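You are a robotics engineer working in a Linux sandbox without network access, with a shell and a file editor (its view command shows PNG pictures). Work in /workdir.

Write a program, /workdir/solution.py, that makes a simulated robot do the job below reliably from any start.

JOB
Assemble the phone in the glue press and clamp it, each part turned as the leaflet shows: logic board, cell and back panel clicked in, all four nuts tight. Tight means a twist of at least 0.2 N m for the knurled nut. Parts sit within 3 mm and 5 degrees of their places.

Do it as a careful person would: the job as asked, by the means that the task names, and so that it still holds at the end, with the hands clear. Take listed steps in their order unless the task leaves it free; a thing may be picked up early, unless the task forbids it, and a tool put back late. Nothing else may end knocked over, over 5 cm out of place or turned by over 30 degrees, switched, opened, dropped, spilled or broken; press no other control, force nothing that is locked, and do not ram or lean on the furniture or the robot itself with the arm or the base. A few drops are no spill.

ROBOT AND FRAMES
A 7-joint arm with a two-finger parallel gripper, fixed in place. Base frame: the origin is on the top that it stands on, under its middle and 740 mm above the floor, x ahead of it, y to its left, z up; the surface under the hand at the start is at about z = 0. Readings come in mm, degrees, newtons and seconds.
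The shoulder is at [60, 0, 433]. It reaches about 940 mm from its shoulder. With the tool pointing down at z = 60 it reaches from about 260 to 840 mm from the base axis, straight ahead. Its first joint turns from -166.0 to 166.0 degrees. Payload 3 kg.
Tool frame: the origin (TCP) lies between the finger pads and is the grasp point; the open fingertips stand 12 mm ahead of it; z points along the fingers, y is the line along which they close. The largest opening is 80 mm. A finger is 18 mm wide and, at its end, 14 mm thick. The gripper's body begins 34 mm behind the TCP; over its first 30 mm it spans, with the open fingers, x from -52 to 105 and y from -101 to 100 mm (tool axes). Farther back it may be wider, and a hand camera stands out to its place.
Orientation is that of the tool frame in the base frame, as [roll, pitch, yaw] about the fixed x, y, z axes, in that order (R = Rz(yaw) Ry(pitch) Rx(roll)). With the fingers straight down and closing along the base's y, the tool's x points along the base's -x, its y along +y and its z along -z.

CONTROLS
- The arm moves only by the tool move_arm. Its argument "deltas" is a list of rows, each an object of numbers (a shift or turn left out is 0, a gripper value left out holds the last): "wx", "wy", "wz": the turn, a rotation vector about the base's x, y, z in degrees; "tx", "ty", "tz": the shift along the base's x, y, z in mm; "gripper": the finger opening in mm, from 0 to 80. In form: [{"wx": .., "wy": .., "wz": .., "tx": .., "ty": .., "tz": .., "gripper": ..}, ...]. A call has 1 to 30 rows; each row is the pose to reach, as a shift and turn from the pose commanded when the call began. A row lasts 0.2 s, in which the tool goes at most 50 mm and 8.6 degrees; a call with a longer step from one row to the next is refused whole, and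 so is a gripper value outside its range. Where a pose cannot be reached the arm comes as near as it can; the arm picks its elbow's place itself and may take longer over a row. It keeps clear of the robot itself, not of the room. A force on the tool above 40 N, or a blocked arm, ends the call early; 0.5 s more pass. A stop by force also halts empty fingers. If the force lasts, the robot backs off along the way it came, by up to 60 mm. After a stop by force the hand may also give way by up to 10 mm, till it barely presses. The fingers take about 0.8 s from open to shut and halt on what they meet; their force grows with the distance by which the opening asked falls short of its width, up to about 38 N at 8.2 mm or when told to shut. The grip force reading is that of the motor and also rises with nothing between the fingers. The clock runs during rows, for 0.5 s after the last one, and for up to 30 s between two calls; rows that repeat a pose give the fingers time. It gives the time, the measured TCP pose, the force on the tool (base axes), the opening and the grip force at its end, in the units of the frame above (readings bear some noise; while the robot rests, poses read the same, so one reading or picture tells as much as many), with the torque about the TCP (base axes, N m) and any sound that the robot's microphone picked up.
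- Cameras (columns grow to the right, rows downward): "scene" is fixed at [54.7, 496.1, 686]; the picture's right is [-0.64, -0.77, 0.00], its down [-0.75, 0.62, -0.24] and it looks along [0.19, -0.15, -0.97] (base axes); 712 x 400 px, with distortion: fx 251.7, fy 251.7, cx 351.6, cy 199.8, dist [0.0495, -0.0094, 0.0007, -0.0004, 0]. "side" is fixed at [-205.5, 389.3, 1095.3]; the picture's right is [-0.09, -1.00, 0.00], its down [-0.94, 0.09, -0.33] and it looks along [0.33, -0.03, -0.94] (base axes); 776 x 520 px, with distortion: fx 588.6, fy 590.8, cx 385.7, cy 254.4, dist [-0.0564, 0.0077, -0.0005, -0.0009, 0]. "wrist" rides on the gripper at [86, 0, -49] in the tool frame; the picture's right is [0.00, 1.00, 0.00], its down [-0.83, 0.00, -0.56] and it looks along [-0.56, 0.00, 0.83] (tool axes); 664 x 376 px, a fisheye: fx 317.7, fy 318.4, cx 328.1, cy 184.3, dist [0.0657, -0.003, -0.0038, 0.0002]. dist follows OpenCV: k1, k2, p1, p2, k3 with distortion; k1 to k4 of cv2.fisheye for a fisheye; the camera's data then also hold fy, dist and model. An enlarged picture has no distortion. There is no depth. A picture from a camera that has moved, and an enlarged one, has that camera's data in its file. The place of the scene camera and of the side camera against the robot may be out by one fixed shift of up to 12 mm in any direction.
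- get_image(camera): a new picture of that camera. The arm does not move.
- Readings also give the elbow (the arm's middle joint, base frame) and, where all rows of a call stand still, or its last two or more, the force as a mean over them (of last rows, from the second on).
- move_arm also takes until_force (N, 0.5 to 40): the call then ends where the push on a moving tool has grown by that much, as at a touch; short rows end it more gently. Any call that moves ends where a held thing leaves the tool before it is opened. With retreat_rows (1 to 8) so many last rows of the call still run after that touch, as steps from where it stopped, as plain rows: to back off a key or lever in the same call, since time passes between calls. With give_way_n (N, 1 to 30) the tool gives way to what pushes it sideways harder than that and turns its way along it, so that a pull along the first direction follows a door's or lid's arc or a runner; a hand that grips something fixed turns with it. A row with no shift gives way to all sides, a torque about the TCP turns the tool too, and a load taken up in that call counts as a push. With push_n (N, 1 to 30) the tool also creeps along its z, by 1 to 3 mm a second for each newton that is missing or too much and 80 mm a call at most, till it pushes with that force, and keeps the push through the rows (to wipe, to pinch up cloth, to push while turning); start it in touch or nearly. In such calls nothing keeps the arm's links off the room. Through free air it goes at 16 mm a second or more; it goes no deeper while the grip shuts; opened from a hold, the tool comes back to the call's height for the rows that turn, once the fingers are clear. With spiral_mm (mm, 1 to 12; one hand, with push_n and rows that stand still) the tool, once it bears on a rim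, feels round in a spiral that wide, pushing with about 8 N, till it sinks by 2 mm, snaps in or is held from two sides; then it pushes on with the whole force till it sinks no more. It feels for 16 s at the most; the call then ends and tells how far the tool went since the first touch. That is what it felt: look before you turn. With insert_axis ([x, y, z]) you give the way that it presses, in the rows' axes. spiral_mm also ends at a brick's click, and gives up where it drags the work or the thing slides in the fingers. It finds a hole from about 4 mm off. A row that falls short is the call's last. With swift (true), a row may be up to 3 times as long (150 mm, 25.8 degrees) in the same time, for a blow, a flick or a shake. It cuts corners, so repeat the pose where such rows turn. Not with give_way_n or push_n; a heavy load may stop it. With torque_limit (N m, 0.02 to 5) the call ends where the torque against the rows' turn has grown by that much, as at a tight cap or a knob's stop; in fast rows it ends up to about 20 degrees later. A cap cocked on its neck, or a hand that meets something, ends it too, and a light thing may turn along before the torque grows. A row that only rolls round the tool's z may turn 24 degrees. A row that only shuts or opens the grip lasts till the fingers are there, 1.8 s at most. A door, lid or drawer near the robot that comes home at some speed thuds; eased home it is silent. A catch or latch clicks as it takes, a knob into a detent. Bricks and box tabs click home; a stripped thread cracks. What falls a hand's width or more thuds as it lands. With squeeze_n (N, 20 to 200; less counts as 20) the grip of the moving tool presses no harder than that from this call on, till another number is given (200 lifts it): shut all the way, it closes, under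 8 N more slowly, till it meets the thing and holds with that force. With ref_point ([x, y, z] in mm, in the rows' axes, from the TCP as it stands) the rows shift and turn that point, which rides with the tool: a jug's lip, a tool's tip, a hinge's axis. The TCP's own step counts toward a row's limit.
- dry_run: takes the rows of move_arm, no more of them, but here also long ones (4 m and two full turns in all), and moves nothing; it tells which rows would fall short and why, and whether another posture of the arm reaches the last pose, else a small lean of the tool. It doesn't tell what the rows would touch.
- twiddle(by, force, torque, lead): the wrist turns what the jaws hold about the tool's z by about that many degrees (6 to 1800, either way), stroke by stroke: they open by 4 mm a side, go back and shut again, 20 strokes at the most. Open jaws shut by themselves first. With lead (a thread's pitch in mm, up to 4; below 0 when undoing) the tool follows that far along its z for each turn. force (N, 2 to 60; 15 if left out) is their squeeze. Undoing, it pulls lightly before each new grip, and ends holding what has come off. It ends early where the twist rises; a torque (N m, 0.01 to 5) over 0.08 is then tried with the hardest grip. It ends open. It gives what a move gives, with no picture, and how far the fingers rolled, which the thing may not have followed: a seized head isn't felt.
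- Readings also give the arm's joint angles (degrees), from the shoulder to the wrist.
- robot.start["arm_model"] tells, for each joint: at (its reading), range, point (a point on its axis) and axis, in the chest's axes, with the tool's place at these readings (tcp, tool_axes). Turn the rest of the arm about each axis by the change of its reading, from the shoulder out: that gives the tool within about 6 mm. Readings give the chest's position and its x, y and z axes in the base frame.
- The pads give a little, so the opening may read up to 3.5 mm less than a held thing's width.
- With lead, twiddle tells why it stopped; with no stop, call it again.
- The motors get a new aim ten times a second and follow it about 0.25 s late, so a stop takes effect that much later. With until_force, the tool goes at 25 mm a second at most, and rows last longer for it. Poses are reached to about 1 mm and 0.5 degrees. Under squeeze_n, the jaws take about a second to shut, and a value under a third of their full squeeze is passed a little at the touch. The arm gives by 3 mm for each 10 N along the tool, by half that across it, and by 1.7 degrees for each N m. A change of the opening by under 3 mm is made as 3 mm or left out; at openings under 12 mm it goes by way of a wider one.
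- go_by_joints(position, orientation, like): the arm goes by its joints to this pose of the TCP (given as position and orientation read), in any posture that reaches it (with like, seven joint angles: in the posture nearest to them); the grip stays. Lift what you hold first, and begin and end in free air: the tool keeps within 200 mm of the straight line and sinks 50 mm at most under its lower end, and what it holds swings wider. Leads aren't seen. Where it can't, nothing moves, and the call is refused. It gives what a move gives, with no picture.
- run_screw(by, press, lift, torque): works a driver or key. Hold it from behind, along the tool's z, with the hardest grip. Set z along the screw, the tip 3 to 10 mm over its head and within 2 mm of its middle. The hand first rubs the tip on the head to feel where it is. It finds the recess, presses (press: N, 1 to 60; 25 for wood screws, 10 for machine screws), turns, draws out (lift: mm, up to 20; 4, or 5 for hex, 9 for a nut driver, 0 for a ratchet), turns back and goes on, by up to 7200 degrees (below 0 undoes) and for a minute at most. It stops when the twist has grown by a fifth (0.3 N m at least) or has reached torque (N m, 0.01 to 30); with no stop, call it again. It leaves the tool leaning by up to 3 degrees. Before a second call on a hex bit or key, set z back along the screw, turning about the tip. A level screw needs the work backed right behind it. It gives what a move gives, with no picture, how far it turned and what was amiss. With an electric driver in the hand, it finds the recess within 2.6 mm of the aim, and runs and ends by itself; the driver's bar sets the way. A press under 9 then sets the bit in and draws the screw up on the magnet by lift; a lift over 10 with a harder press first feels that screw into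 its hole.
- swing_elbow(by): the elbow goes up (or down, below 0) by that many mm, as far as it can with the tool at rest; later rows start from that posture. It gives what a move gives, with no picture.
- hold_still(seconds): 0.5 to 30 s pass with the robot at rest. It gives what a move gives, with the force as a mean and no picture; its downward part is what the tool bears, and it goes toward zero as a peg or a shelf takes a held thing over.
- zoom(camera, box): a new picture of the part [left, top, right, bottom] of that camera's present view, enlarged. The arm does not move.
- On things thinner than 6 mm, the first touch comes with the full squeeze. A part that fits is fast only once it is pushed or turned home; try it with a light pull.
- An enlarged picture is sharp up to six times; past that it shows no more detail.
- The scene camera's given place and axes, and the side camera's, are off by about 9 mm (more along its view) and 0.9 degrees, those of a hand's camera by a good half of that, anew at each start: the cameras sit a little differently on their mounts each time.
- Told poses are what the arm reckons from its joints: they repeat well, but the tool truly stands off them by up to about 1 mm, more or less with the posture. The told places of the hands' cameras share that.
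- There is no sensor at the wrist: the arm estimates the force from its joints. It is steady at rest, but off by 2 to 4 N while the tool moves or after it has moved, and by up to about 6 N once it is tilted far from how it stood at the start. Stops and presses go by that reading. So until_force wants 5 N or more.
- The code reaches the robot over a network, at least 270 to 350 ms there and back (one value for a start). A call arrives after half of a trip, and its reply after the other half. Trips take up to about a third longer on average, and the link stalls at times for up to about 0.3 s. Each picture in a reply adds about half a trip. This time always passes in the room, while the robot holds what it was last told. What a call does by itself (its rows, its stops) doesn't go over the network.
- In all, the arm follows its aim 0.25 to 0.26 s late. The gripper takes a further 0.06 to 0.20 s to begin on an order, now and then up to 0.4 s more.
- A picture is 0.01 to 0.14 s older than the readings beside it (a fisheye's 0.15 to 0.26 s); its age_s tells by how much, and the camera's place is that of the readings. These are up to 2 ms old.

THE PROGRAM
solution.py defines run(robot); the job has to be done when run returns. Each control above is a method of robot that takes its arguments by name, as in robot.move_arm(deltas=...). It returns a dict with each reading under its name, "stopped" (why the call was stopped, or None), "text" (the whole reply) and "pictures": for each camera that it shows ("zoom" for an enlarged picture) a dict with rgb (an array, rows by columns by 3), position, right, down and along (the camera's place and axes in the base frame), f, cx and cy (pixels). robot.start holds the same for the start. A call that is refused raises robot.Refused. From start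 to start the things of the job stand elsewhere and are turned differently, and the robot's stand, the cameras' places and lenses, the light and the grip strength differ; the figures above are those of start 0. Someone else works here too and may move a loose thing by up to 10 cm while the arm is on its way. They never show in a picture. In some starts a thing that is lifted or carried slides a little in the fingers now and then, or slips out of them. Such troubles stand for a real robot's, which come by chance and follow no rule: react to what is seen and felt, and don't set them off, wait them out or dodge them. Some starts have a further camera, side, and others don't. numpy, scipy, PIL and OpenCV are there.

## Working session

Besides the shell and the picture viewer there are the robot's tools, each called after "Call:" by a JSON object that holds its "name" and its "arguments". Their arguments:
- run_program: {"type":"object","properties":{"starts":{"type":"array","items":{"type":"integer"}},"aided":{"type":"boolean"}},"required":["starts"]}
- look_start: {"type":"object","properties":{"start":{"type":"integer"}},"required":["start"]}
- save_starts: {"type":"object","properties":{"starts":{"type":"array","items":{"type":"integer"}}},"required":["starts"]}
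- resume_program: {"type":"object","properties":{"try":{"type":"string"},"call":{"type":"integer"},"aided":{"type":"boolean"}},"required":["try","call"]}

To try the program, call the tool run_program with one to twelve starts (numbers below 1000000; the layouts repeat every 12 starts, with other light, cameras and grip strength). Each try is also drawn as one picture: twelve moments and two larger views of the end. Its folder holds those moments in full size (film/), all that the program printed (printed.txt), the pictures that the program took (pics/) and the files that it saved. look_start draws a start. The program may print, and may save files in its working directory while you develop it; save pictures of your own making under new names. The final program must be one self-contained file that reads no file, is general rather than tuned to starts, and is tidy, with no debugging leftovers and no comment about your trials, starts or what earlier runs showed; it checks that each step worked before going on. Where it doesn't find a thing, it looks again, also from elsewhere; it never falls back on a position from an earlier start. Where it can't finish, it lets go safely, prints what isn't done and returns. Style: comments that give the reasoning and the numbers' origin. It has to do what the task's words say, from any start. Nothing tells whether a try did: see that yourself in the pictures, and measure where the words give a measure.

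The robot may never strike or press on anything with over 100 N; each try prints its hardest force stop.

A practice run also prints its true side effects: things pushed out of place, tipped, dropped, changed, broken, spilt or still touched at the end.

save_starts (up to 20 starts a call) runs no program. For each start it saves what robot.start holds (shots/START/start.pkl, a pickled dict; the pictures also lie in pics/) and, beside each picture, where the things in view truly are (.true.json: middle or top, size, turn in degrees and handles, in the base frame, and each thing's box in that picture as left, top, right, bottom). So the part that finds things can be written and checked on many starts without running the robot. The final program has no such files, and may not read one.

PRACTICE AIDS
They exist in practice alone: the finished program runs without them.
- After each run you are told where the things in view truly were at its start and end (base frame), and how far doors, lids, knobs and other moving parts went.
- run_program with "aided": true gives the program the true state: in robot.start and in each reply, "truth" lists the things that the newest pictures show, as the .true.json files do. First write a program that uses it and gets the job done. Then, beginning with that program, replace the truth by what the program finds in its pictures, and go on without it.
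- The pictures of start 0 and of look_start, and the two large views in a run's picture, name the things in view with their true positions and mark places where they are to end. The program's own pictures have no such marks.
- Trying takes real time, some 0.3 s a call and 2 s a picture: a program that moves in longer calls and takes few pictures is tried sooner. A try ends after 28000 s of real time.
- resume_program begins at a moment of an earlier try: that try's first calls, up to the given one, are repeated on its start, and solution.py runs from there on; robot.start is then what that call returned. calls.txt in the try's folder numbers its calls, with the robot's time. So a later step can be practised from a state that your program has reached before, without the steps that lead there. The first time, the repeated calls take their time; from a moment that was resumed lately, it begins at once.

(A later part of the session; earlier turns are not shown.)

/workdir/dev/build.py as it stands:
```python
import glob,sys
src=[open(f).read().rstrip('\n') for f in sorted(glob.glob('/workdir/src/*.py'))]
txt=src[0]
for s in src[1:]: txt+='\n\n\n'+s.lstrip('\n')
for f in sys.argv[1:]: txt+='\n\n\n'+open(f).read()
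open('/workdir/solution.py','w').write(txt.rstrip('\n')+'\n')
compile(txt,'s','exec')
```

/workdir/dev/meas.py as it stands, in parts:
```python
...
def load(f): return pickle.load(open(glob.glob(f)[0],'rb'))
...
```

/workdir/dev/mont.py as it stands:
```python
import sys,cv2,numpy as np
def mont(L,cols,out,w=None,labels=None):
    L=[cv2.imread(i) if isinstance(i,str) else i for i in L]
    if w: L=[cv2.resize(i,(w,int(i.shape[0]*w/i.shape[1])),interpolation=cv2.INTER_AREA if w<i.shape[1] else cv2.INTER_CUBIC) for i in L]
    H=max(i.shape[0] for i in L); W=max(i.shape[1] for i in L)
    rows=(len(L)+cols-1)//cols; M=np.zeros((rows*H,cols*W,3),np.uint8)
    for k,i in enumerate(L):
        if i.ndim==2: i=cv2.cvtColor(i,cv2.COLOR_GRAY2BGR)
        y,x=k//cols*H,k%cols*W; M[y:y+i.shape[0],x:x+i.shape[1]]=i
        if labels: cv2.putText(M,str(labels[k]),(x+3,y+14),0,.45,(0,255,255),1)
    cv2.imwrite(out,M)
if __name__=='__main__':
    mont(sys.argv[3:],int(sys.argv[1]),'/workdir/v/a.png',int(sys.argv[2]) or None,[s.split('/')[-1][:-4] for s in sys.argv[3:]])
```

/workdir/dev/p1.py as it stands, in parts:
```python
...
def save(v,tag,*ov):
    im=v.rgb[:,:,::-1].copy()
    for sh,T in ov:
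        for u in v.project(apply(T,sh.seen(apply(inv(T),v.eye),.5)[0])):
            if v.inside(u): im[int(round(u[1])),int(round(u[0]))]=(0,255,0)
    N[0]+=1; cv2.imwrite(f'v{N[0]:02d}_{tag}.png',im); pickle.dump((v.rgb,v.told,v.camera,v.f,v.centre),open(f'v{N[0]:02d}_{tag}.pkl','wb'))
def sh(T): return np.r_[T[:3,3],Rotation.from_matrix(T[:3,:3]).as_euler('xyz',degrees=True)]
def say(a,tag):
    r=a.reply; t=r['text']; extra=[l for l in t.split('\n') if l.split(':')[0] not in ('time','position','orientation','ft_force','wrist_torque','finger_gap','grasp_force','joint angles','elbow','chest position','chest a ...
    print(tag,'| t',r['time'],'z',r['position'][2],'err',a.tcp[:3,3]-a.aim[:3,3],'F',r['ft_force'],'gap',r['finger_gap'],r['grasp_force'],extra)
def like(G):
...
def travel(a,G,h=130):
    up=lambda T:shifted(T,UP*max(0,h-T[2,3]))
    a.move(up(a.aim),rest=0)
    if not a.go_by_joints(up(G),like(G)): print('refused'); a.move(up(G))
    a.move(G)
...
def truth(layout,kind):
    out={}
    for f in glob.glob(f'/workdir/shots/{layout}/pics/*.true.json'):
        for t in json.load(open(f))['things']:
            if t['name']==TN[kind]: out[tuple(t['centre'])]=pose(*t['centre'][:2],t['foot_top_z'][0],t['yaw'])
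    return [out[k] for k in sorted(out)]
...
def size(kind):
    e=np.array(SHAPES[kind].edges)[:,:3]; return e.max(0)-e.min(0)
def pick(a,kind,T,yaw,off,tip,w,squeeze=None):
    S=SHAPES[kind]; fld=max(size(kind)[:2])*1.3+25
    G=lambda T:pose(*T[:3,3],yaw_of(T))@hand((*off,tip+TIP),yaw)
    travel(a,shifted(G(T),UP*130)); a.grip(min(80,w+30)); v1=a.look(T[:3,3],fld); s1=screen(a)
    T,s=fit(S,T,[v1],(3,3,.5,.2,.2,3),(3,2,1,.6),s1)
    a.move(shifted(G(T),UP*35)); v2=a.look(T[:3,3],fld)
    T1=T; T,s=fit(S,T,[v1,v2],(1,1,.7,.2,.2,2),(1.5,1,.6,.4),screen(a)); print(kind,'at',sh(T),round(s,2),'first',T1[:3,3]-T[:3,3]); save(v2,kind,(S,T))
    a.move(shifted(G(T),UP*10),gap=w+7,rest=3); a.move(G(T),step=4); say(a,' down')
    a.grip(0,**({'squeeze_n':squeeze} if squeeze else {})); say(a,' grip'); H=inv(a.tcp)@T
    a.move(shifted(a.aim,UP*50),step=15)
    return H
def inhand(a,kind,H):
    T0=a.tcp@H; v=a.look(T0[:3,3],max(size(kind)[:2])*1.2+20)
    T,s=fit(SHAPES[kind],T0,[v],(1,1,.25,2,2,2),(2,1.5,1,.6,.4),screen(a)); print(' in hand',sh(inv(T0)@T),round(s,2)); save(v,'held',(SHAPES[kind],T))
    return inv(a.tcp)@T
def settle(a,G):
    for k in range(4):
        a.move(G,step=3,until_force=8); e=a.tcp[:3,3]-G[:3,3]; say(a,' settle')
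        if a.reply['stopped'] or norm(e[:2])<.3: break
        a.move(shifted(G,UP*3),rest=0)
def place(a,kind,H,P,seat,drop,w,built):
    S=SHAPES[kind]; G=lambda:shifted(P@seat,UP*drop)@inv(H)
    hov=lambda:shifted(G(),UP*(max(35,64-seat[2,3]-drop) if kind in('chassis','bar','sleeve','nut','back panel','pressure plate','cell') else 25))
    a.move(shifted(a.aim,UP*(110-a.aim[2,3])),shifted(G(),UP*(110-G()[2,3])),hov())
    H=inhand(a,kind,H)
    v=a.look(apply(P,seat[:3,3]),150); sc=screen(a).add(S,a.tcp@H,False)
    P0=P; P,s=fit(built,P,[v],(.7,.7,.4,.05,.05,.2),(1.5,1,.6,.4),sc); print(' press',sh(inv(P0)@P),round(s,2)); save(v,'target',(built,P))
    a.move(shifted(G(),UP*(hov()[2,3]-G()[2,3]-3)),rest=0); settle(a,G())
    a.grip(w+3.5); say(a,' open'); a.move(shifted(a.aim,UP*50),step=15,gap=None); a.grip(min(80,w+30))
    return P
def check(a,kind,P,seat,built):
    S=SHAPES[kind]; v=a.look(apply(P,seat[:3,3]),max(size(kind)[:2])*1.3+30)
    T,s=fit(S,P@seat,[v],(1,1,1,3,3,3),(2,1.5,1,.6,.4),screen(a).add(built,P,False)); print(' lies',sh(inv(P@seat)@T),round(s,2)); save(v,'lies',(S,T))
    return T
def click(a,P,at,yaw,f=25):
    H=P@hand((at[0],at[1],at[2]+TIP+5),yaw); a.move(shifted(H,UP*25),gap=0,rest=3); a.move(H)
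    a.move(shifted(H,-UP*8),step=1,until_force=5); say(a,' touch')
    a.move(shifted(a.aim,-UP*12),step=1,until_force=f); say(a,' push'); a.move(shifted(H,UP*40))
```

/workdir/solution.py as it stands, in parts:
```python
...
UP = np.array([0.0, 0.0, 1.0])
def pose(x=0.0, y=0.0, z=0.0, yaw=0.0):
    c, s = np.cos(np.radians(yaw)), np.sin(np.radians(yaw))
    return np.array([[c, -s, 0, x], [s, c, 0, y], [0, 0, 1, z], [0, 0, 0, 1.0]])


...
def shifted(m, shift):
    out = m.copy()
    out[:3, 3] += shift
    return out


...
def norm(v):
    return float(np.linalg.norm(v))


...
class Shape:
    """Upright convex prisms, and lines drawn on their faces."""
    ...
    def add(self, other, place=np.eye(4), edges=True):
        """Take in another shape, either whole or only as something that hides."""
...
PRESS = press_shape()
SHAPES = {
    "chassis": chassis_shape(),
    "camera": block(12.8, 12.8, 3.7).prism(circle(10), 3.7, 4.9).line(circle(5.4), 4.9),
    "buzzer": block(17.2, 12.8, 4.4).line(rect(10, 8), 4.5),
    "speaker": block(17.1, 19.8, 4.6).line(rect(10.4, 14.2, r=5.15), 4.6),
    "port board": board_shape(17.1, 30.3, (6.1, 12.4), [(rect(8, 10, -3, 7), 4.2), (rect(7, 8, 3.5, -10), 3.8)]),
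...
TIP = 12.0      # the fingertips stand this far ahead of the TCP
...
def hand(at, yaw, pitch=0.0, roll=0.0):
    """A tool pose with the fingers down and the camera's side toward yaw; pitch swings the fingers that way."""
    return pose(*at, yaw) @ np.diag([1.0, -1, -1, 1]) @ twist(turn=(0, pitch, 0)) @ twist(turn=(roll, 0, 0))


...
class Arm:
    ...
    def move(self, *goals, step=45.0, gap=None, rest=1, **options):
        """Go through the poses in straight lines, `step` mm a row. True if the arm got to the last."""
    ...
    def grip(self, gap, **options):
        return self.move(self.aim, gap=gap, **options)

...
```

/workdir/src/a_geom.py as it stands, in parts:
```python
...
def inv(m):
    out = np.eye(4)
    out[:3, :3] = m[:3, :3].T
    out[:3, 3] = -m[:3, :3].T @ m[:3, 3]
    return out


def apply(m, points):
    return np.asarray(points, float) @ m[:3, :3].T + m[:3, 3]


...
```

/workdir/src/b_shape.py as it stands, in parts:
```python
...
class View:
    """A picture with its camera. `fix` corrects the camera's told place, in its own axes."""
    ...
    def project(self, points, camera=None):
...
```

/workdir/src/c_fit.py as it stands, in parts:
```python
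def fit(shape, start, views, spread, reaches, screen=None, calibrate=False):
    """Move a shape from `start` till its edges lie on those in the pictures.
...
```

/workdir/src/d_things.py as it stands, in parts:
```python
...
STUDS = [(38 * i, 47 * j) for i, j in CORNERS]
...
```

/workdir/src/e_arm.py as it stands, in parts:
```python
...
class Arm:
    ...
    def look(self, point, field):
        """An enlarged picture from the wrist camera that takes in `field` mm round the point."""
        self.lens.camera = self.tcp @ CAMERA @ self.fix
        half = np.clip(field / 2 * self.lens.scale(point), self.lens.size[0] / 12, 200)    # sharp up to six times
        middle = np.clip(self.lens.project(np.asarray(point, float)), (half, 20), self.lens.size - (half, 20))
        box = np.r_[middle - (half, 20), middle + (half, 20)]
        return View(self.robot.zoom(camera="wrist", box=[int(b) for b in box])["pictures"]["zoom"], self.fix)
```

View /workdir/v/a.png

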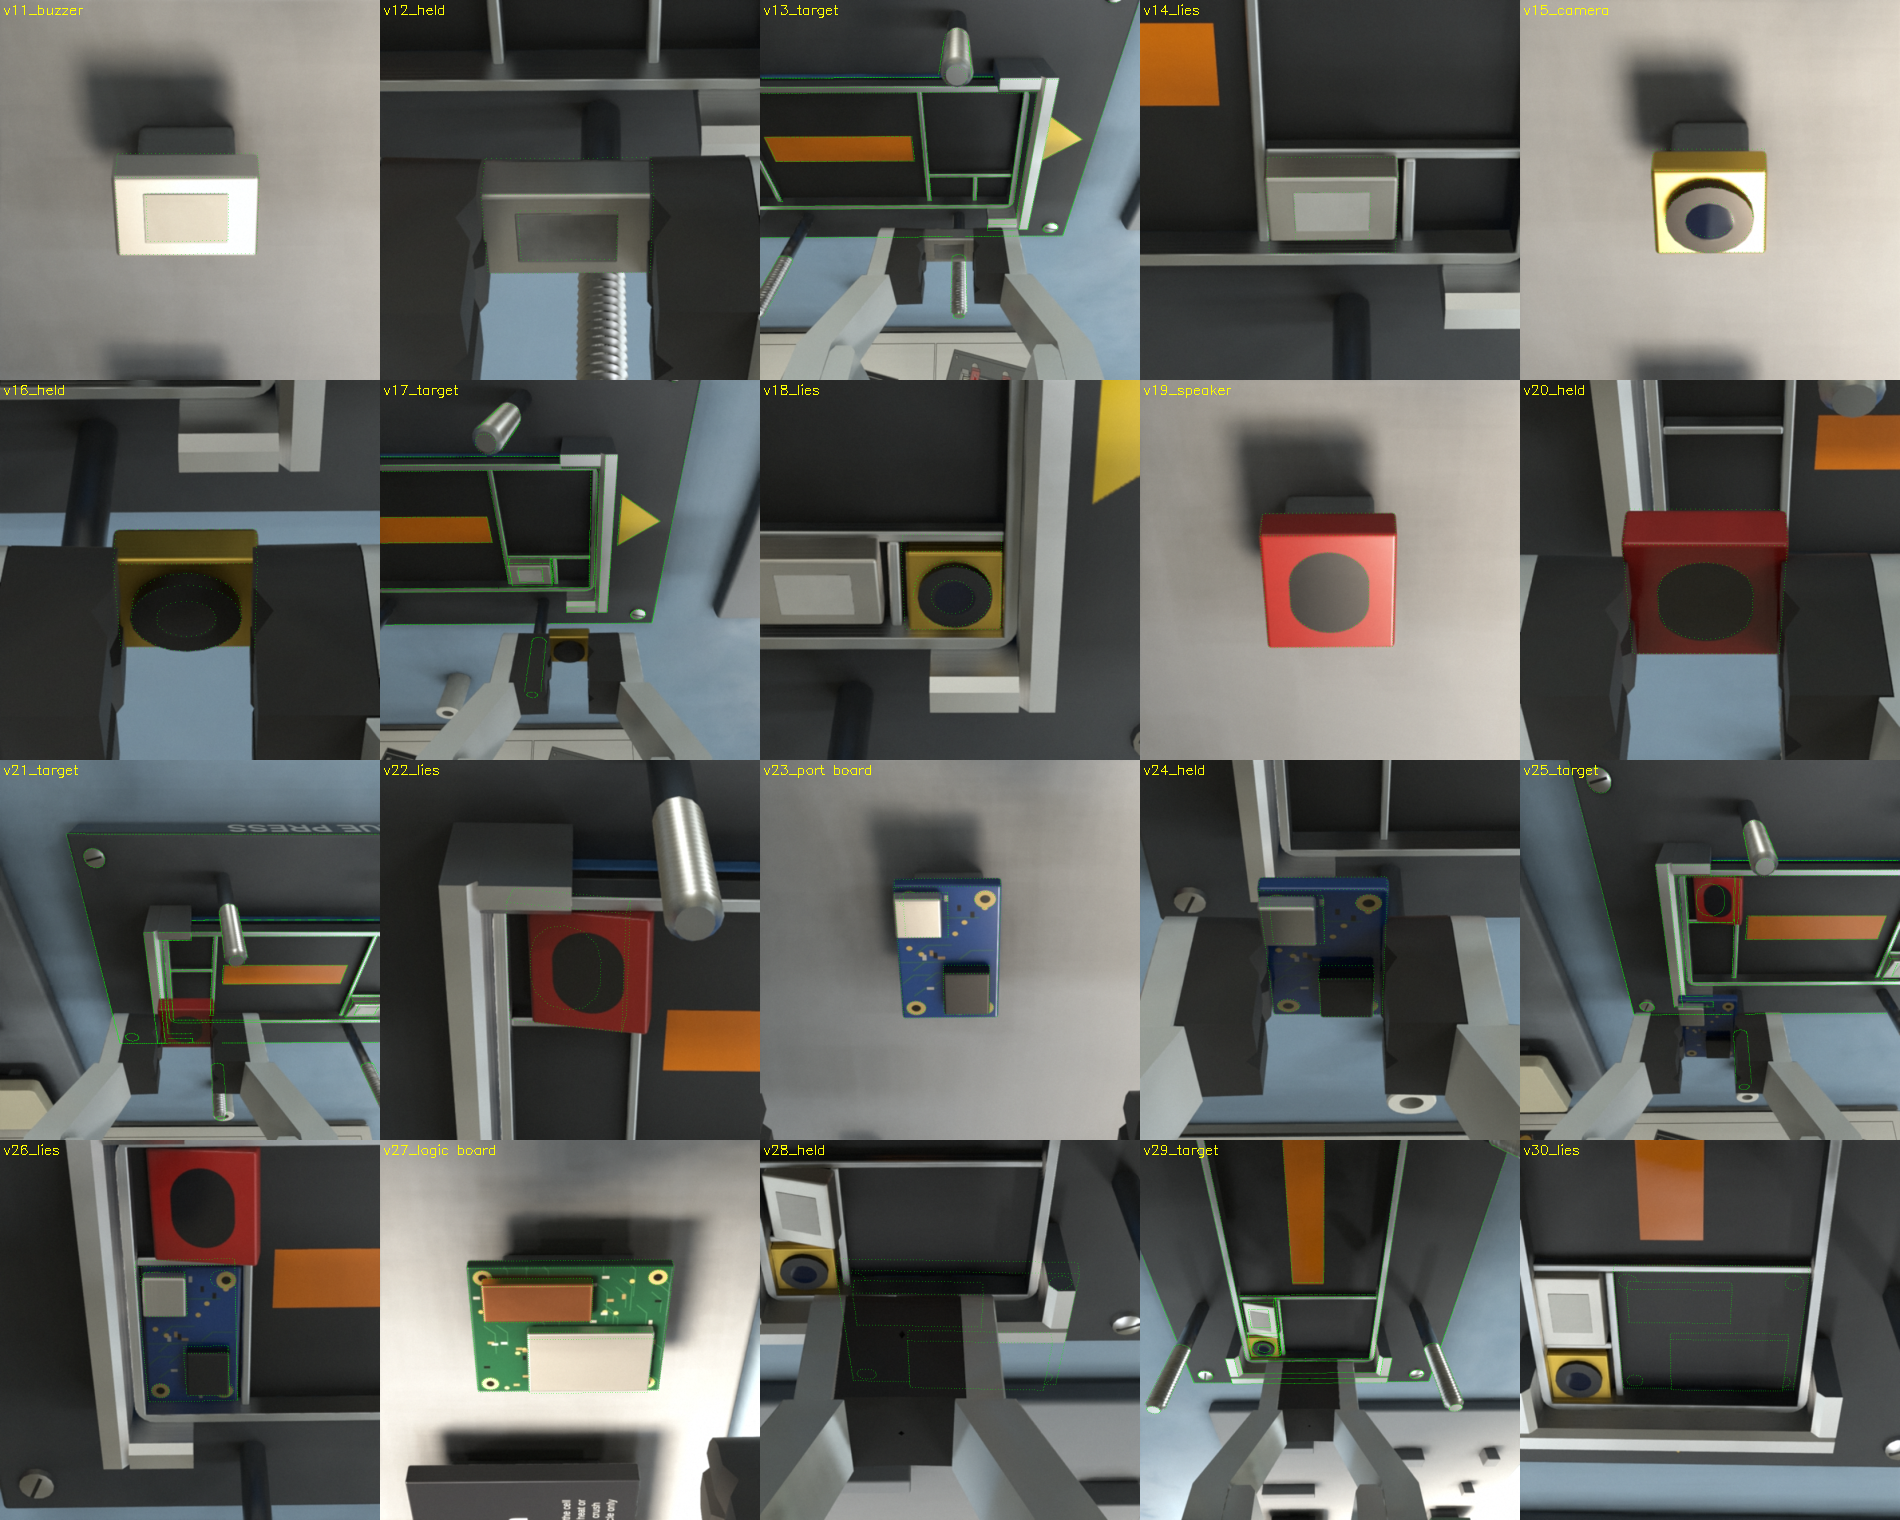

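```bash
cd /workdir
cat > dev/p3.py <<'E'
def run(robot):
    P,fix=pickle.load(open('/workdir/dev/cal.pkl','rb')); robot.start['pictures']=robot.get_image(camera='wrist')['pictures']
    a=Arm(robot); a.fix=fix
    built=Shape().add(PRESS).add(SHAPES['chassis'],pose(0,0,15))
    # rub the speaker home
    H=P@hand((44,-17,25+TIP+3),-90); a.move(shifted(a.aim,UP*20),shifted(H,UP*50),gap=0); a.move(H)
    a.move(shifted(H,-UP*8),step=1,until_force=5); say(a,'touch')
    a.move(shifted(a.aim,P[:3,:3]@(3.5,-1,0)),step=.5,push_n=4); say(a,'rub'); a.move(shifted(a.aim,UP*50)); a.grip(40)
    check(a,'speaker',P,pose(50.8,-16.5,18),built)
    for kind,xy,z,yaw,off,tip,w,drop in [('logic board',(-43,-7.75),18,180,(18,0),2.0,37.3,3.6),('cell',(7.8,0),18,0,(0,0),2,52.8,3.6),('back panel',(0,0),23,0,(0,0),-2,58,1.)]:
        H=pick(a,kind,truth(11,kind)[0],yaw,off,tip,w); seat=pose(*xy,z)
        P=place(a,kind,H,P,seat,drop,w,built); check(a,kind,P,seat,built)
        for f in (10,18,28):
            click(a,P,(*xy,z+size(kind)[2]),0,f)
        check(a,kind,P,seat,built); built.add(SHAPES[kind],seat)
E
python3 - <<'E'
s=open('/workdir/dev/p1.py').read()
s=s.replace('''        a.move(G,step=3,until_force=8); e=a.tcp[:3,3]-G[:3,3]; say(a,' settle')
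        if a.reply['stopped'] or norm(e[:2])<.3: break
        a.move(shifted(G,UP*3),rest=0)''','''        a.move(shifted(G,c),step=3,until_force=8); e=a.tcp[:3,3]-G[:3,3]; say(a,f' settle {e}')
        if a.reply['stopped'] or norm(e[:2])<.25 or k==3: break
        c-=.8*e; a.move(shifted(G,UP*3+c),rest=0)''').replace("def settle(a,G):\n","def settle(a,G):\n    c=np.zeros(3)\n")
s=s.replace("""not in ('time',""","""not in ('mean force','time',""").replace("r['grasp_force'],extra)","r['grasp_force'],[e[:60] if e.startswith('stopped in') else e for e in extra])")
s=s.replace("(3,3,.5,.2,.2,3)","(3,3,.1,.2,.2,3)").replace("(1,1,.7,.2,.2,2)","(1,1,.2,.2,.2,2)").replace("(.7,.7,.4,.05,.05,.2)","(.7,.7,.05,.05,.05,.2)").replace("(1,1,.25,2,2,2)","(1,1,.1,2,2,2)").replace("t['foot_top_z'][0],","t['foot_top_z'][0]-.4,")
open('/workdir/dev/p1.py','w').write(s)
E
python3 dev/build.py dev/p1.py dev/p3.py
```

```text
(no output)
```

Call:
{"name": "resume_program", "arguments": {"try": "010_start11", "call": 163, "aided": true}}

```text
start 11: the program ran to its end; ended at 433 s after 124 calls; force stops 1, the hardest at 40 N; side effects: none; picture: runs/011_start11/film.png
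truly, at the start (base frame, mm): phone chassis middle [608.0, 250.0, 20.0], turned -135.0 degrees; rear camera middle [530.0, 385.0, 18.0], turned -135.0 degrees; buzzer motor middle [488.0, 342.0, 18.0], turned -135.0 degrees; ringer speaker middle [569.0, 346.0, 18.0], turned -135.0 degrees; port board middle [530.0, 300.0, 18.0], turned -135.0 degrees; pressure plate middle [383.0, -114.0, 21.0], turned -135.0 degrees; clamp bar middle [324.0, 2.0, 21.0], turned -135.0 degrees; clamp bar middle [274.0, -48.0, 21.0], turned -135.0 degrees; stop sleeve middle [313.0, 144.0, 12.0], turned -78.0 degrees; stop sleeve middle [404.0, -166.0, 12.0], turned 12.0 degrees; stop sleeve middle [523.0, 3.0, 12.0], turned 21.0 degrees; stop sleeve middle [315.0, 60.0, 20.0], turned -103.0 degrees; logic board middle [583.0, 431.0, 18.0], turned -135.0 degrees; pouch cell middle [643.0, 477.0, 18.0], turned -135.0 degrees; back panel middle [721.0, 363.0, 17.0], turned -135.0 degrees; knurled nut middle [276.0, -290.0, 8.0], turned -54.0 degrees
truly, at the end (base frame, mm): phone chassis middle [446.0, 120.0, 19.0], turned -135.0 degrees; rear camera middle [497.0, 143.0, 20.0], turned -135.0 degrees; buzzer motor middle [485.0, 130.0, 20.0], turned -135.0 degrees; ringer speaker middle [399.0, 95.0, 20.0], turned -135.0 degrees; port board middle [418.0, 76.0, 20.0], turned -135.0 degrees; pressure plate middle [383.0, -114.0, 21.0], turned -135.0 degrees; clamp bar middle [324.0, 2.0, 21.0], turned -135.0 degrees; clamp bar middle [274.0, -48.0, 21.0], turned -135.0 degrees; stop sleeve middle [313.0, 144.0, 12.0], turned -78.0 degrees; stop sleeve middle [404.0, -166.0, 12.0], turned 12.0 degrees; stop sleeve middle [523.0, 3.0, 12.0], turned 21.0 degrees; stop sleeve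 middle [315.0, 60.0, 20.0], turned -103.0 degrees; logic board middle [578.0, 437.0, 18.0], turned -142.0 degrees; pouch cell middle [441.0, 114.0, 20.0], turned -135.0 degrees; back panel middle [446.0, 120.0, 24.0], turned -135.0 degrees; knurled nut middle [276.0, -290.0, 8.0], turned -54.0 degrees
w 9: the force on the tool changed by as much a']
 touch | t 369.1 z 34.8 err [0. 0. 0.] F [-2.1, 2.7, -1.6] gap 0.0 23.4 ['stops so far: 1, the hardest at 40 N', 'stopped in row 8: the force on the tool changed by as much a']
 push | t 372.2 z 34.7 err [0. 0. 0.] F [-4.1, 4.3, 0.4] gap 0.0 22.9 ['stops so far: 1, the hardest at 40 N', 'stopped in row 11: the force on the tool changed by as much ']
 lies [ 0.96  0.88  1.42 -0.05  0.8   0.58] 0.98
back panel at [ 721.43  363.59   14.8     0.06    0.33 -135.2 ] 0.9 first [0.05 0.06 0.7 ]
 down | t 387.7 z 24.7 err [ 0.27  0.01 -0.1 ] F [-0.6, 1.7, -1.6] gap 64.8 0.0 ['stops so far: 1, the hardest at 40 N']
 grip | t 389.3 z 24.8 err [ 0.37  0.01 -0.  ] F [-0.5, 1.7, -1.5] gap 57.0 29.7 ['stops so far: 1, the hardest at 40 N']
 in hand [-0.1   1.13  0.18  0.09  0.03 -0.12] 0.77
 press [-0.59  0.48 -0.01  0.03 -0.02  0.19] 0.48
 settle [0.47 0.12 1.83] | t 400.0 z 35.3 err [0.47 0.12 1.83] F [-2.8, 1.7, 2.6] gap 57.0 29.8 ['stops so far: 1, the hardest at 40 N']
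 settle [0.07 0.02 1.93] | t 402.4 z 35.4 err [0. 0. 0.] F [-2.6, 1.4, -0.5] gap 57.0 29.9 ['stops so far: 1, the hardest at 40 N', 'stopped in row 3: the force on the tool changed by as much a']
 open | t 403.8 z 35.4 err [0. 0. 0.] F [-2.9, 2.2, -1.9] gap 61.8 0.0 ['stops so far: 1, the hardest at 40 N']
 lies [ 0.81  0.14  1.88 -0.04  0.44  0.34] 0.96
 touch | t 412.5 z 38.3 err [0. 0. 0.] F [-1.2, 0.2, -1.7] gap 0.0 23.1 ['stops so far: 1, the hardest at 40 N', 'stopped in row 7: the force on the tool changed by as much a']
 push | t 414.2 z 38.3 err [0. 0. 0.] F [-1.3, 0.0, -0.8] gap 0.0 23.4 ['stops so far: 1, the hardest at 40 N', 'stopped in row 5: the force on the tool changed by as much a']
 touch | t 420.0 z 38.3 err [0. 0. 0.] F [-1.9, 2.5, 1.6] gap 0.0 23.7 ['stops so far: 1, the hardest at 40 N', 'stopped in row 5: the force on the tool changed by as much a']
 push | t 422.5 z 38.2 err [0. 0. 0.] F [-0.4, 2.8, 4.3] gap 0.0 23.6 ['stops so far: 1, the hardest at 40 N', 'stopped in row 8: the force on the tool changed by as much a']
 touch | t 428.1 z 38.2 err [0. 0. 0.] F [-1.6, 3.7, 0.7] gap 0.0 23.5 ['stops so far: 1, the hardest at 40 N', 'stopped in row 5: the force on the tool changed by as much a']
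 push | t 431.6 z 37.0 err [0. 0. 0.] F [-2.5, 2.9, 3.6] gap 0.0 23.4 ['heard: snap', 'stops so far: 1, the hardest at 40 N', 'stopped in row 14: the force on the tool changed by as much ']
 lies [-0.48  0.55  0.7   0.89  0.45  0.41] 0.96
```

```bash
cd /workdir; sed "s/'stops so far[^']*'//; s/'stopped in row[^']*'/STOP/" runs/011_start11/printed.txt | head -44; cd runs/011_start11; python3 ../../dev/mont.py 5 300 v*.png
```

```text
touch | t 238.8 z 37.4 err [0. 0. 0.] F [-1.0, 2.1, -0.6] gap 0.0 22.1 [STOP]
rub | t 241.3 z 35.5 err [-0.81 -0.44 -1.89] F [-2.4, 1.4, -0.4] gap 0.0 21.8 []
 lies [ 0.24 -5.17  6.27 -2.1  -0.21 -0.06] 0.56
logic board at [ 581.76  431.83   15.23   -0.05    0.55 -135.4 ] 0.36 first [ 0.18 -0.03  0.3 ]
 down | t 260.4 z 29.3 err [0.05 0.   0.07] F [-1.3, 1.9, -0.1] gap 44.0 0.1 []
 grip | t 262.3 z 29.5 err [0.15 0.   0.27] F [-1.3, 1.8, -0.1] gap 36.3 29.7 []
 in hand [ 2.29  1.24 -0.    0.37 -6.91  0.23] 0.23
 press [-0.18 -0.91 -0.03 -0.    0.   -0.16] 0.33
 settle [-0.11  0.24 -0.3 ] | t 271.2 z 33.5 err [-0.11  0.24 -0.3 ] F [-0.6, 1.3, -0.8] gap 0.0 23.1 []
 settle [0.09 0.24 0.5 ] | t 273.6 z 34.3 err [-0.    0.42  0.26] F [-0.7, 1.5, -2.6] gap 0.0 22.8 []
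 settle [-0.11 -0.86 -0.2 ] | t 276.0 z 33.6 err [-0.13 -0.49 -0.03] F [-0.5, 1.6, -2.0] gap 0.0 22.3 []
 settle [0.19 0.34 0.  ] | t 278.3 z 33.8 err [0.08 0.02 0.01] F [-0.8, 0.4, -1.3] gap 0.0 22.4 []
 open | t 279.6 z 35.9 err [0. 0. 0.] F [-1.8, 5.1, 4.1] gap 16.3 1.7 [, STOP]
 lies [-2.36 -0.23  4.52 -0.48  2.9  -0.29] 0.39
 touch | t 293.5 z 30.2 err [ 1.87 -2.77 -0.89] F [-1.8, 1.0, 2.1] gap 0.0 23.5 []
 push | t 295.3 z 30.2 err [0. 0. 0.] F [-1.3, 0.5, -0.6] gap 0.0 23.2 [, STOP]
 touch | t 302.2 z 31.0 err [ 0.27 -0.17 -0.09] F [-1.6, 1.3, -1.2] gap 0.0 23.1 []
 push | t 304.8 z 30.1 err [0. 0. 0.] F [-1.5, 1.4, -2.0] gap 0.0 22.9 [, STOP]
 touch | t 311.7 z 30.6 err [-0.83  0.13 -0.49] F [0.3, 1.7, -2.7] gap 0.0 23.3 []
 push | t 315.0 z 30.3 err [0. 0. 0.] F [-1.7, 0.2, -0.2] gap 0.0 23.2 [, STOP]
 lies [ 1.69  0.82  2.38 -0.35 -3.04  0.5 ] 0.4
cell at [ 644.07  476.84   15.4     0.02   -0.43 -135.23] 0.69 first [-0.26  0.2  -0.01]
 down | t 330.0 z 29.9 err [-0.07 -0.04  0.5 ] F [-1.8, 0.8, -0.6] gap 59.9 0.2 []
 grip | t 331.9 z 29.9 err [ 0.03 -0.14  0.5 ] F [-1.8, 0.7, -0.5] gap 51.8 30.0 []
 in hand [-0.09  1.29 -0.08 -0.28  0.49  0.14] 0.91
 press [ 0.02  0.39  0.01  0.   -0.   -0.43] 0.24
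 settle [ 0.25 -0.06  1.28] | t 343.1 z 37.1 err [0. 0. 0.] F [-2.7, 0.2, 1.0] gap 51.8 30.0 [, STOP]
 open | t 344.3 z 37.0 err [ 0.1  0.1 -0.1] F [-2.4, -0.1, 1.5] gap 55.9 0.0 []
 lies [ 2.83 -0.    2.62  1.12 -2.57 -0.54] 0.48
 touch | t 352.7 z 36.3 err [0. 0. 0.] F [-0.8, 1.3, 0.0] gap 0.0 23.1 [, STOP]
 push | t 354.5 z 36.2 err [0. 0. 0.] F [0.1, 2.8, 1.2] gap 0.0 23.3 [, STOP]
 touch | t 360.2 z 36.3 err [0. 0. 0.] F [-1.2, 1.1, 0.0] gap 0.0 23.5 [, STOP]
 push | t 362.8 z 34.7 err [0. 0. 0.] F [-2.2, 2.8, 1.7] gap 0.0 23.3 ['heard: snap', , STOP]
 touch | t 369.1 z 34.8 err [0. 0. 0.] F [-2.1, 2.7, -1.6] gap 0.0 23.4 [, STOP]
 push | t 372.2 z 34.7 err [0. 0. 0.] F [-4.1, 4.3, 0.4] gap 0.0 22.9 [, STOP]
 lies [ 0.96  0.88  1.42 -0.05  0.8   0.58] 0.98
back panel at [ 721.43  363.59   14.8     0.06    0.33 -135.2 ] 0.9 first [0.05 0.06 0.7 ]
 down | t 387.7 z 24.7 err [ 0.27  0.01 -0.1 ] F [-0.6, 1.7, -1.6] gap 64.8 0.0 []
 grip | t 389.3 z 24.8 err [ 0.37  0.01 -0.  ] F [-0.5, 1.7, -1.5] gap 57.0 29.7 []
 in hand [-0.1   1.13  0.18  0.09  0.03 -0.12] 0.77
 press [-0.59  0.48 -0.01  0.03 -0.02  0.19] 0.48
 settle [0.47 0.12 1.83] | t 400.0 z 35.3 err [0.47 0.12 1.83] F [-2.8, 1.7, 2.6] gap 57.0 29.8 []
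 settle [0.07 0.02 1.93] | t 402.4 z 35.4 err [0. 0. 0.] F [-2.6, 1.4, -0.5] gap 57.0 29.9 [, STOP]
 open | t 403.8 z 35.4 err [0. 0. 0.] F [-2.9, 2.2, -1.9] gap 61.8 0.0 []
```

View /workdir/v/a.png

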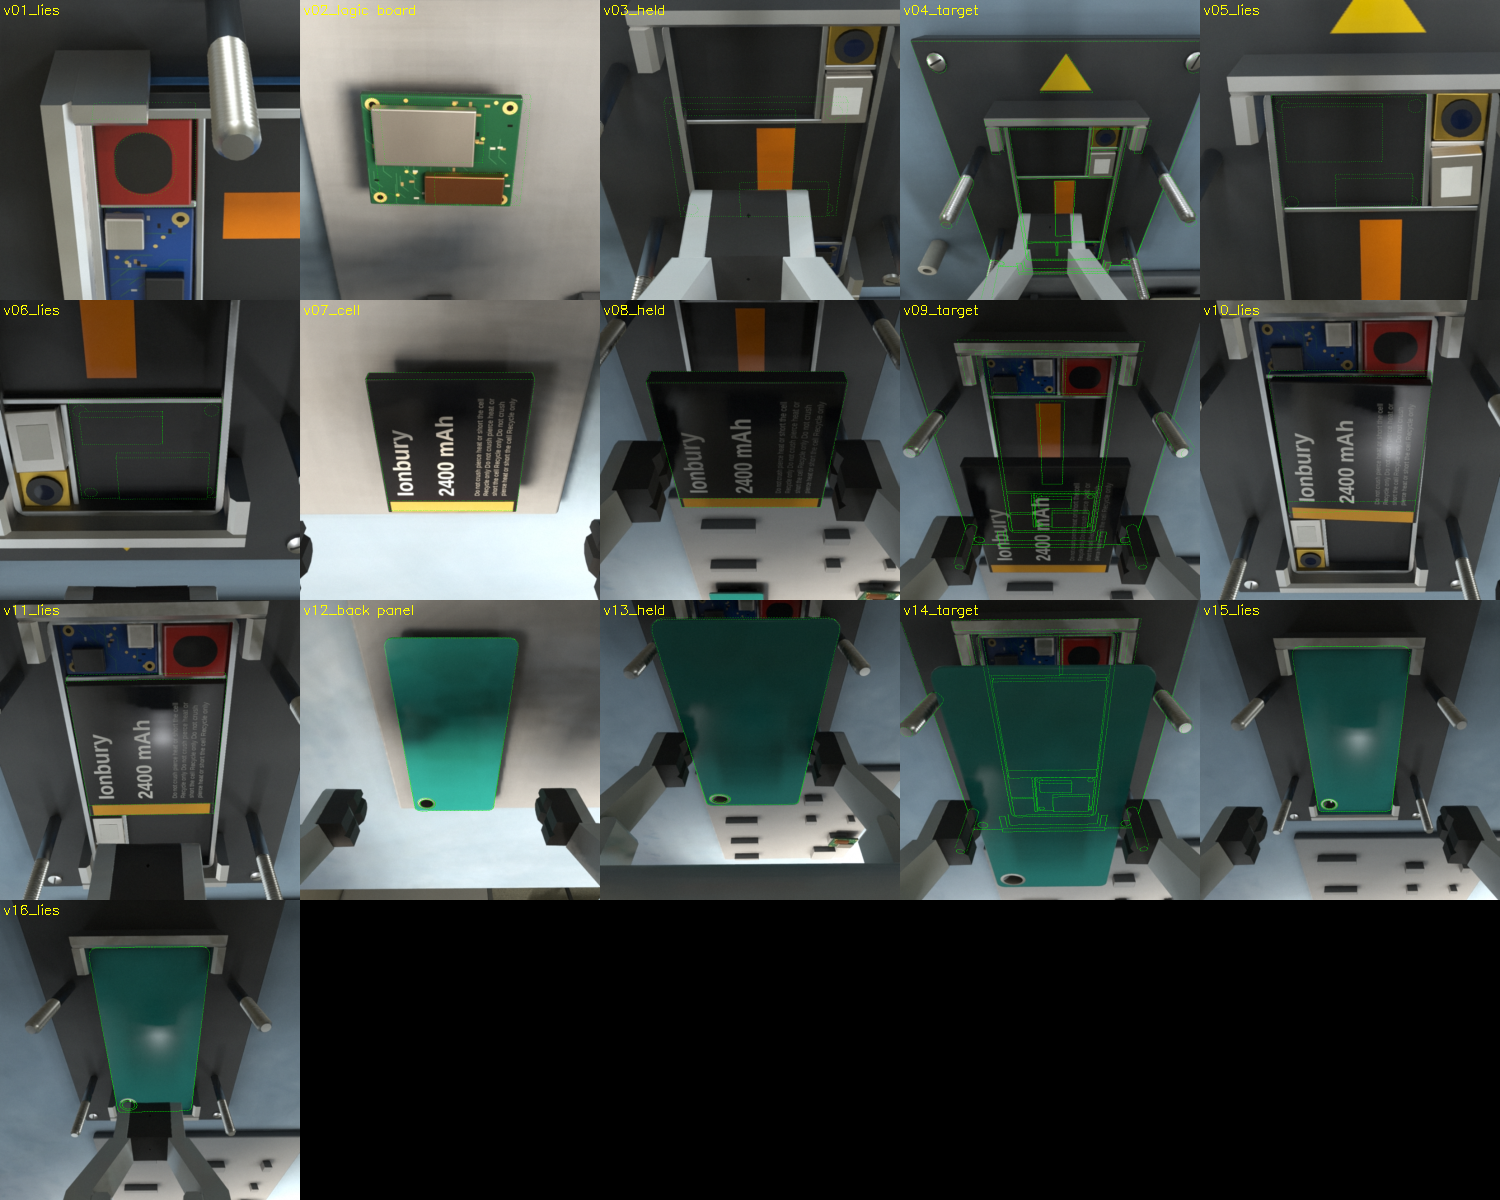

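```bash
cd /workdir
cat > dev/t1.py <<'E'
exec(open('/workdir/dev/meas.py').read())
v=View(load('shots/11/start.pkl')['pictures']['scene'])
for u in [(1603,1281),(1558,1394),(1655,1402),(1686,1414)]:
    uv=(np.array(u)-(1320,1110))*712/660
    print(least_squares(lambda x:v.project(np.r_[x,10])-uv,[300,0]).x)
E
python3 dev/t1.py; tail -3 runs/011_start11/calls.txt
```

```text
[188.82 155.86]
[  42.82 -218.56]
[ 284.46 -286.25]
[ 353.66 -327.85]
285 431.6 s move_arm
286 432.8 s move_arm
287 433.1 s zoom
```

```bash
cd /workdir; cat > dev/p3.py <<'E'
def place2(a,kind,H,P,seat,w,**kw):
    G=lambda:P@seat@inv(H); hov=lambda:shifted(G(),UP*(64-seat[2,3]))
    a.move(shifted(a.aim,UP*(120-a.aim[2,3])),shifted(G(),UP*(120-G()[2,3])),hov())
    H=inhand(a,kind,H); a.move(hov()); say(a,' over')
    a.move(shifted(G(),-UP*3),step=3,until_force=8); say(a,f' down {a.tcp[:3,3]-G()[:3,3]}')
    if w: a.grip(w+5); a.move(shifted(a.aim,UP*60),step=15)
    return H
def run(robot):
    P,fix=pickle.load(open('/workdir/dev/cal.pkl','rb')); robot.start['pictures']=robot.get_image(camera='wrist')['pictures']
    a=Arm(robot); a.fix=fix
    built=Shape().add(PRESS).add(SHAPES['chassis'],pose(0,0,15)).add(SHAPES['back panel'],pose(0,0,23.3))
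    k='pressure plate'; H=pick(a,k,truth(11,k)[0],0,(0,0),2,57); seat=pose(0,0,25); place2(a,k,H,P,seat,57); check(a,k,P,seat,built); built.add(SHAPES[k],seat)
    k='sleeve'
    for T,(x,y) in zip(truth(11,k),STUDS):
        T=pose(*T[:3,3],-135); H=pick(a,k,T,-90,(0,0),11,15); seat=pose(x,y,12); place2(a,k,H,P,seat,15); check(a,k,P,seat,built); built.add(SHAPES[k],seat)
    k='bar'
    for T,x in zip(truth(11,k)[::-1],(-38,38)):
        H=pick(a,k,T,-90,(0,0),3,20); seat=pose(x,0,35); place2(a,k,H,P,seat,20); check(a,k,P,seat,built); built.add(SHAPES[k],seat)
    k='nut'; T=pose(346,-332,0,-135); travel(a,hand((346,-332,200),-135)); v=a.look(T[:3,3],120); T,s=fit(SHAPES[k],T,[v],(10,10,.1,.1,.1,.1),(12,8,5,3,2,1)); save(v,'nut',(SHAPES[k],T)); print(sh(T),s)
    H=pick(a,k,T,-90,(0,0),6,25.5); seat=pose(38,-47,45); place2(a,k,H,P,seat,0); save(a.look(apply(P,(38,-47,55)),70),'on')
E
python3 dev/build.py dev/p1.py dev/p3.py
```

```text
(no output)
```

Call:
{"name": "resume_program", "arguments": {"try": "011_start11", "call": 286, "aided": true}}

```text
start 11: the program ran to its end; ended at 663 s after 147 calls; force stops 2, the hardest at 42 N; side effects: gp nut3 is still touched; picture: runs/012_start11/film.png
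truly, at the start (base frame, mm): phone chassis middle [608.0, 250.0, 20.0], turned -135.0 degrees; rear camera middle [530.0, 385.0, 18.0], turned -135.0 degrees; buzzer motor middle [488.0, 342.0, 18.0], turned -135.0 degrees; ringer speaker middle [569.0, 346.0, 18.0], turned -135.0 degrees; port board middle [530.0, 300.0, 18.0], turned -135.0 degrees; pressure plate middle [383.0, -114.0, 21.0], turned -135.0 degrees; clamp bar middle [324.0, 2.0, 21.0], turned -135.0 degrees; clamp bar middle [274.0, -48.0, 21.0], turned -135.0 degrees; stop sleeve middle [313.0, 144.0, 12.0], turned -78.0 degrees; stop sleeve middle [404.0, -166.0, 12.0], turned 12.0 degrees; stop sleeve middle [523.0, 3.0, 12.0], turned 21.0 degrees; stop sleeve middle [315.0, 60.0, 20.0], turned -103.0 degrees; logic board middle [583.0, 431.0, 18.0], turned -135.0 degrees; pouch cell middle [643.0, 477.0, 18.0], turned -135.0 degrees; back panel middle [721.0, 363.0, 17.0], turned -135.0 degrees; knurled nut middle [276.0, -290.0, 8.0], turned -54.0 degrees
truly, at the end (base frame, mm): phone chassis middle [446.0, 120.0, 19.0], turned -135.0 degrees; ringer speaker middle [399.0, 95.0, 20.0], turned -135.0 degrees; port board middle [418.0, 76.0, 20.0], turned -135.0 degrees; pressure plate middle [445.0, 120.0, 30.0], turned -135.0 degrees; clamp bar middle [335.0, 14.0, 13.0], turned -134.0 degrees; clamp bar middle [274.0, -49.0, 21.0], turned -135.0 degrees; stop sleeve middle [507.0, 114.0, 24.0], turned -78.0 degrees; stop sleeve middle [440.0, 180.0, 24.0], turned 12.0 degrees; stop sleeve middle [452.0, 60.0, 24.0], turned 19.0 degrees; stop sleeve middle [386.0, 127.0, 24.0], turned -109.0 degrees; logic board middle [578.0, 437.0, 18.0], turned -142.0 degrees; pouch cell middle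 [441.0, 114.0, 20.0], turned -135.0 degrees; back panel middle [446.0, 120.0, 24.0], turned -135.0 degrees; knurled nut middle [276.0, -290.0, 8.0], turned -54.0 degrees; knurled nut middle [38.0, -227.0, 7.0], turned 120.0 degrees; knurled nut middle [182.0, 143.0, 7.0], turned -8.0 degrees
1.5, 0.1] gap 14.4 29.5 ['stops so far: 1, the hardest at 40 N', 'stopped in row 20: the force on the tool changed by as much ']
 lies [-0.7  -0.83  0.62  0.58 -0.05  2.3 ] 0.88
bar at [ 323.19    2.76   15.54   -0.07   -0.02 -133.74] 0.08 first [ 0.17 -0.26  0.06]
 down | t 588.6 z 34.3 err [0.51 0.24 3.76] F [-1.3, 2.5, 12.2] gap 27.4 0.8 ['stops so far: 1, the hardest at 40 N']
 grip | t 590.0 z 36.9 err [0. 0. 0.] F [-2.6, 0.4, -2.6] gap 0.0 23.4 ['stops so far: 2, the hardest at 42 N', 'stopped in row 1: the force on the tool passed its limit at ']
 in hand [-0.51  1.02 -0.01  0.5  -0.75  1.81] 0.16
 over | t 595.9 z 86.1 err [ 0.55 -0.17  0.97] F [-1.8, 1.3, -2.3] gap 0.0 23.4 ['stops so far: 2, the hardest at 42 N']
 down [ 0.75  0.03 -2.23] | t 599.1 z 53.9 err [0.75 0.03 0.77] F [-1.1, 0.9, -0.9] gap 0.0 23.3 ['stops so far: 2, the hardest at 42 N']
 lies [ 0.86 -0.62 -0.08 -1.36  0.66 -1.05] 0.16
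bar at [ 273.41  -48.71   15.05    0.25    0.09 -135.09] 0.9 first [0.04 0.01 0.47]
 down | t 617.5 z 38.5 err [0. 0. 0.] F [-1.8, 1.6, -0.8] gap 27.0 0.0 ['out of reach, approached as far as the arm can: row 2 (row 2: joint 6 at its end (1 is at the shoulder); short by 6.0 mm and 0.0 degrees)', 'stops so far: 2, the hardest at 42 N']
 grip | t 619.1 z 38.5 err [0. 0. 0.] F [-1.8, 1.6, -0.8] gap 0.0 23.3 ['stops so far: 2, the hardest at 42 N']
 in hand [-0.24 -0.38  0.   -0.37  0.01  0.45] 0.11
 over | t 625.4 z 87.3 err [-0.68 -0.01  0.24] F [-0.2, 0.8, -1.0] gap 0.0 23.3 ['stops so far: 2, the hardest at 42 N']
 down [-0.58 -0.41 -2.56] | t 628.6 z 55.5 err [-0.58 -0.41  0.44] F [-0.3, -0.4, 0.1] gap 0.0 23.8 ['stops so far: 2, the hardest at 42 N']
 lies [ 0.01 -0.14 -0.43 -0.17 -0.01  0.5 ] 0.11
[ 345.45 -331.97    0.07   -0.      0.09 -135.01] 0.8696879744529724
nut at [ 344.04 -332.55    0.14    0.15    0.13 -136.66] 0.84 first [ 0.2  -0.11 -0.07]
 down | t 651.7 z 18.5 err [-0.34  0.35  0.36] F [-1.4, 1.1, 0.5] gap 31.8 0.0 ['stops so far: 2, the hardest at 42 N']
 grip | t 653.1 z 18.6 err [-0.34  0.25  0.46] F [-1.1, 0.4, -0.1] gap 24.4 29.7 ['stops so far: 2, the hardest at 42 N']
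 in hand [ 0.58 -0.08 -0.12  0.22 -0.29 -0.09] 0.92
 over | t 660.4 z 82.0 err [-0.11  0.25 -0.21] F [-2.0, 0.2, -3.0] gap 24.4 29.9 ['stops so far: 2, the hardest at 42 N']
 down [-0.21  0.15  6.69] | t 662.4 z 69.9 err [0. 0. 0.] F [0.2, 3.0, 1.5] gap 24.4 29.8 ['stops so far: 2, the hardest at 42 N', 'stopped in row 6: the force on the tool changed by as much a']
```

```bash
cd /workdir; sed "s/'stops so far[^']*'//; s/'stopped in row[^']*'/STOP/" runs/012_start11/printed.txt | grep -v "^ down |\|^ grip" | head -26; cd runs/012_start11; python3 ../../dev/mont.py 5 300 v0[3-6]*.png v1[5-9]*.png v2*.png | head -0; tail -2 calls.txt
```

```text
pressure plate at [ 383.06 -112.99   15.59   -0.06    0.28 -135.11] 0.93 first [0.09 0.23 0.04]
 in hand [ 0.44  0.69 -0.06 -0.17  0.08 -0.1 ] 0.73
 over | t 454.4 z 78.0 err [-0.33  0.28  0.35] F [1.4, 0.7, -2.7] gap 56.6 30.1 []
 down [-0.13  0.08 -0.05] | t 458.2 z 38.6 err [0. 0. 0.] F [-1.4, 1.2, 0.8] gap 56.6 30.1 [, STOP]
 lies [-0.24 -0.44  0.06 -0.06  0.63 -0.02] 0.92
sleeve at [ 312.04  143.52   -0.29    0.39    0.06 -133.52] 0.89 first [-0.14 -0.06 -0.12]
 in hand [ 0.45 -0.16  0.05  0.32 -0.01 -1.63] 0.9
 over | t 482.2 z 86.4 err [ 0.06  0.12 -0.18] F [-0.2, 1.8, -0.7] gap 14.4 30.0 []
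 down [ 0.56  0.62 -0.08] | t 487.0 z 34.5 err [0. 0. 0.] F [-0.6, 2.2, 0.0] gap 14.4 30.0 [, STOP]
 lies [-1.29 -0.13  0.92  3.18 -0.36  8.32] 0.65
sleeve at [ 314.06   59.7     7.79    0.33    0.08 -132.18] 0.89 first [-0.13  0.04 -0.18]
 in hand [-0.75 -0.06  0.06 -0.1   0.71  2.1 ] 0.95
 over | t 510.4 z 88.3 err [-0.02  0.18  0.13] F [-2.8, 1.8, -1.1] gap 14.1 29.7 []
 down [0.18 0.08 0.13] | t 515.2 z 36.3 err [0. 0. 0.] F [-1.5, 1.8, -2.4] gap 14.1 29.8 [, STOP]
 lies [-0.5  -0.97  1.13  0.83 -0.06  0.44] 0.9
sleeve at [ 403.39 -165.55   -0.08    0.24    0.1  -134.07] 0.86 first [ 0.03  0.02 -0.31]
 in hand [ 0.28  0.25  0.03  0.67 -0.07 -1.22] 0.93
 over | t 539.8 z 86.7 err [ 0.2   0.47 -0.32] F [-3.2, -0.7, -1.6] gap 14.1 29.8 []
 down [0.2  0.17 0.28] | t 544.5 z 35.3 err [0. 0. 0.] F [-0.2, 2.8, -2.0] gap 14.1 30.0 [, STOP]
 lies [-0.29 -0.65  1.32  0.93 -0.09 -0.14] 0.91
sleeve at [ 522.31    2.41   -0.4     0.38    0.04 -132.12] 0.89 first [ 0.06 -0.05  0.03]
 in hand [ 0.61  0.07  0.05  0.2   0.24 -1.01] 0.93
 over | t 567.1 z 86.6 err [ 0.28  0.38 -0.05] F [-1.9, 1.6, -1.8] gap 14.4 30.2 []
 down [0.08 0.68 0.25] | t 571.9 z 34.9 err [0. 0. 0.] F [-1.5, 1.5, 0.1] gap 14.4 29.5 [, STOP]
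 lies [-0.7  -0.83  0.62  0.58 -0.05  2.3 ] 0.88
bar at [ 323.19    2.76   15.54   -0.07   -0.02 -133.74] 0.08 first [ 0.17 -0.26  0.06]
432 662.4 s move_arm
433 662.7 s zoom
```

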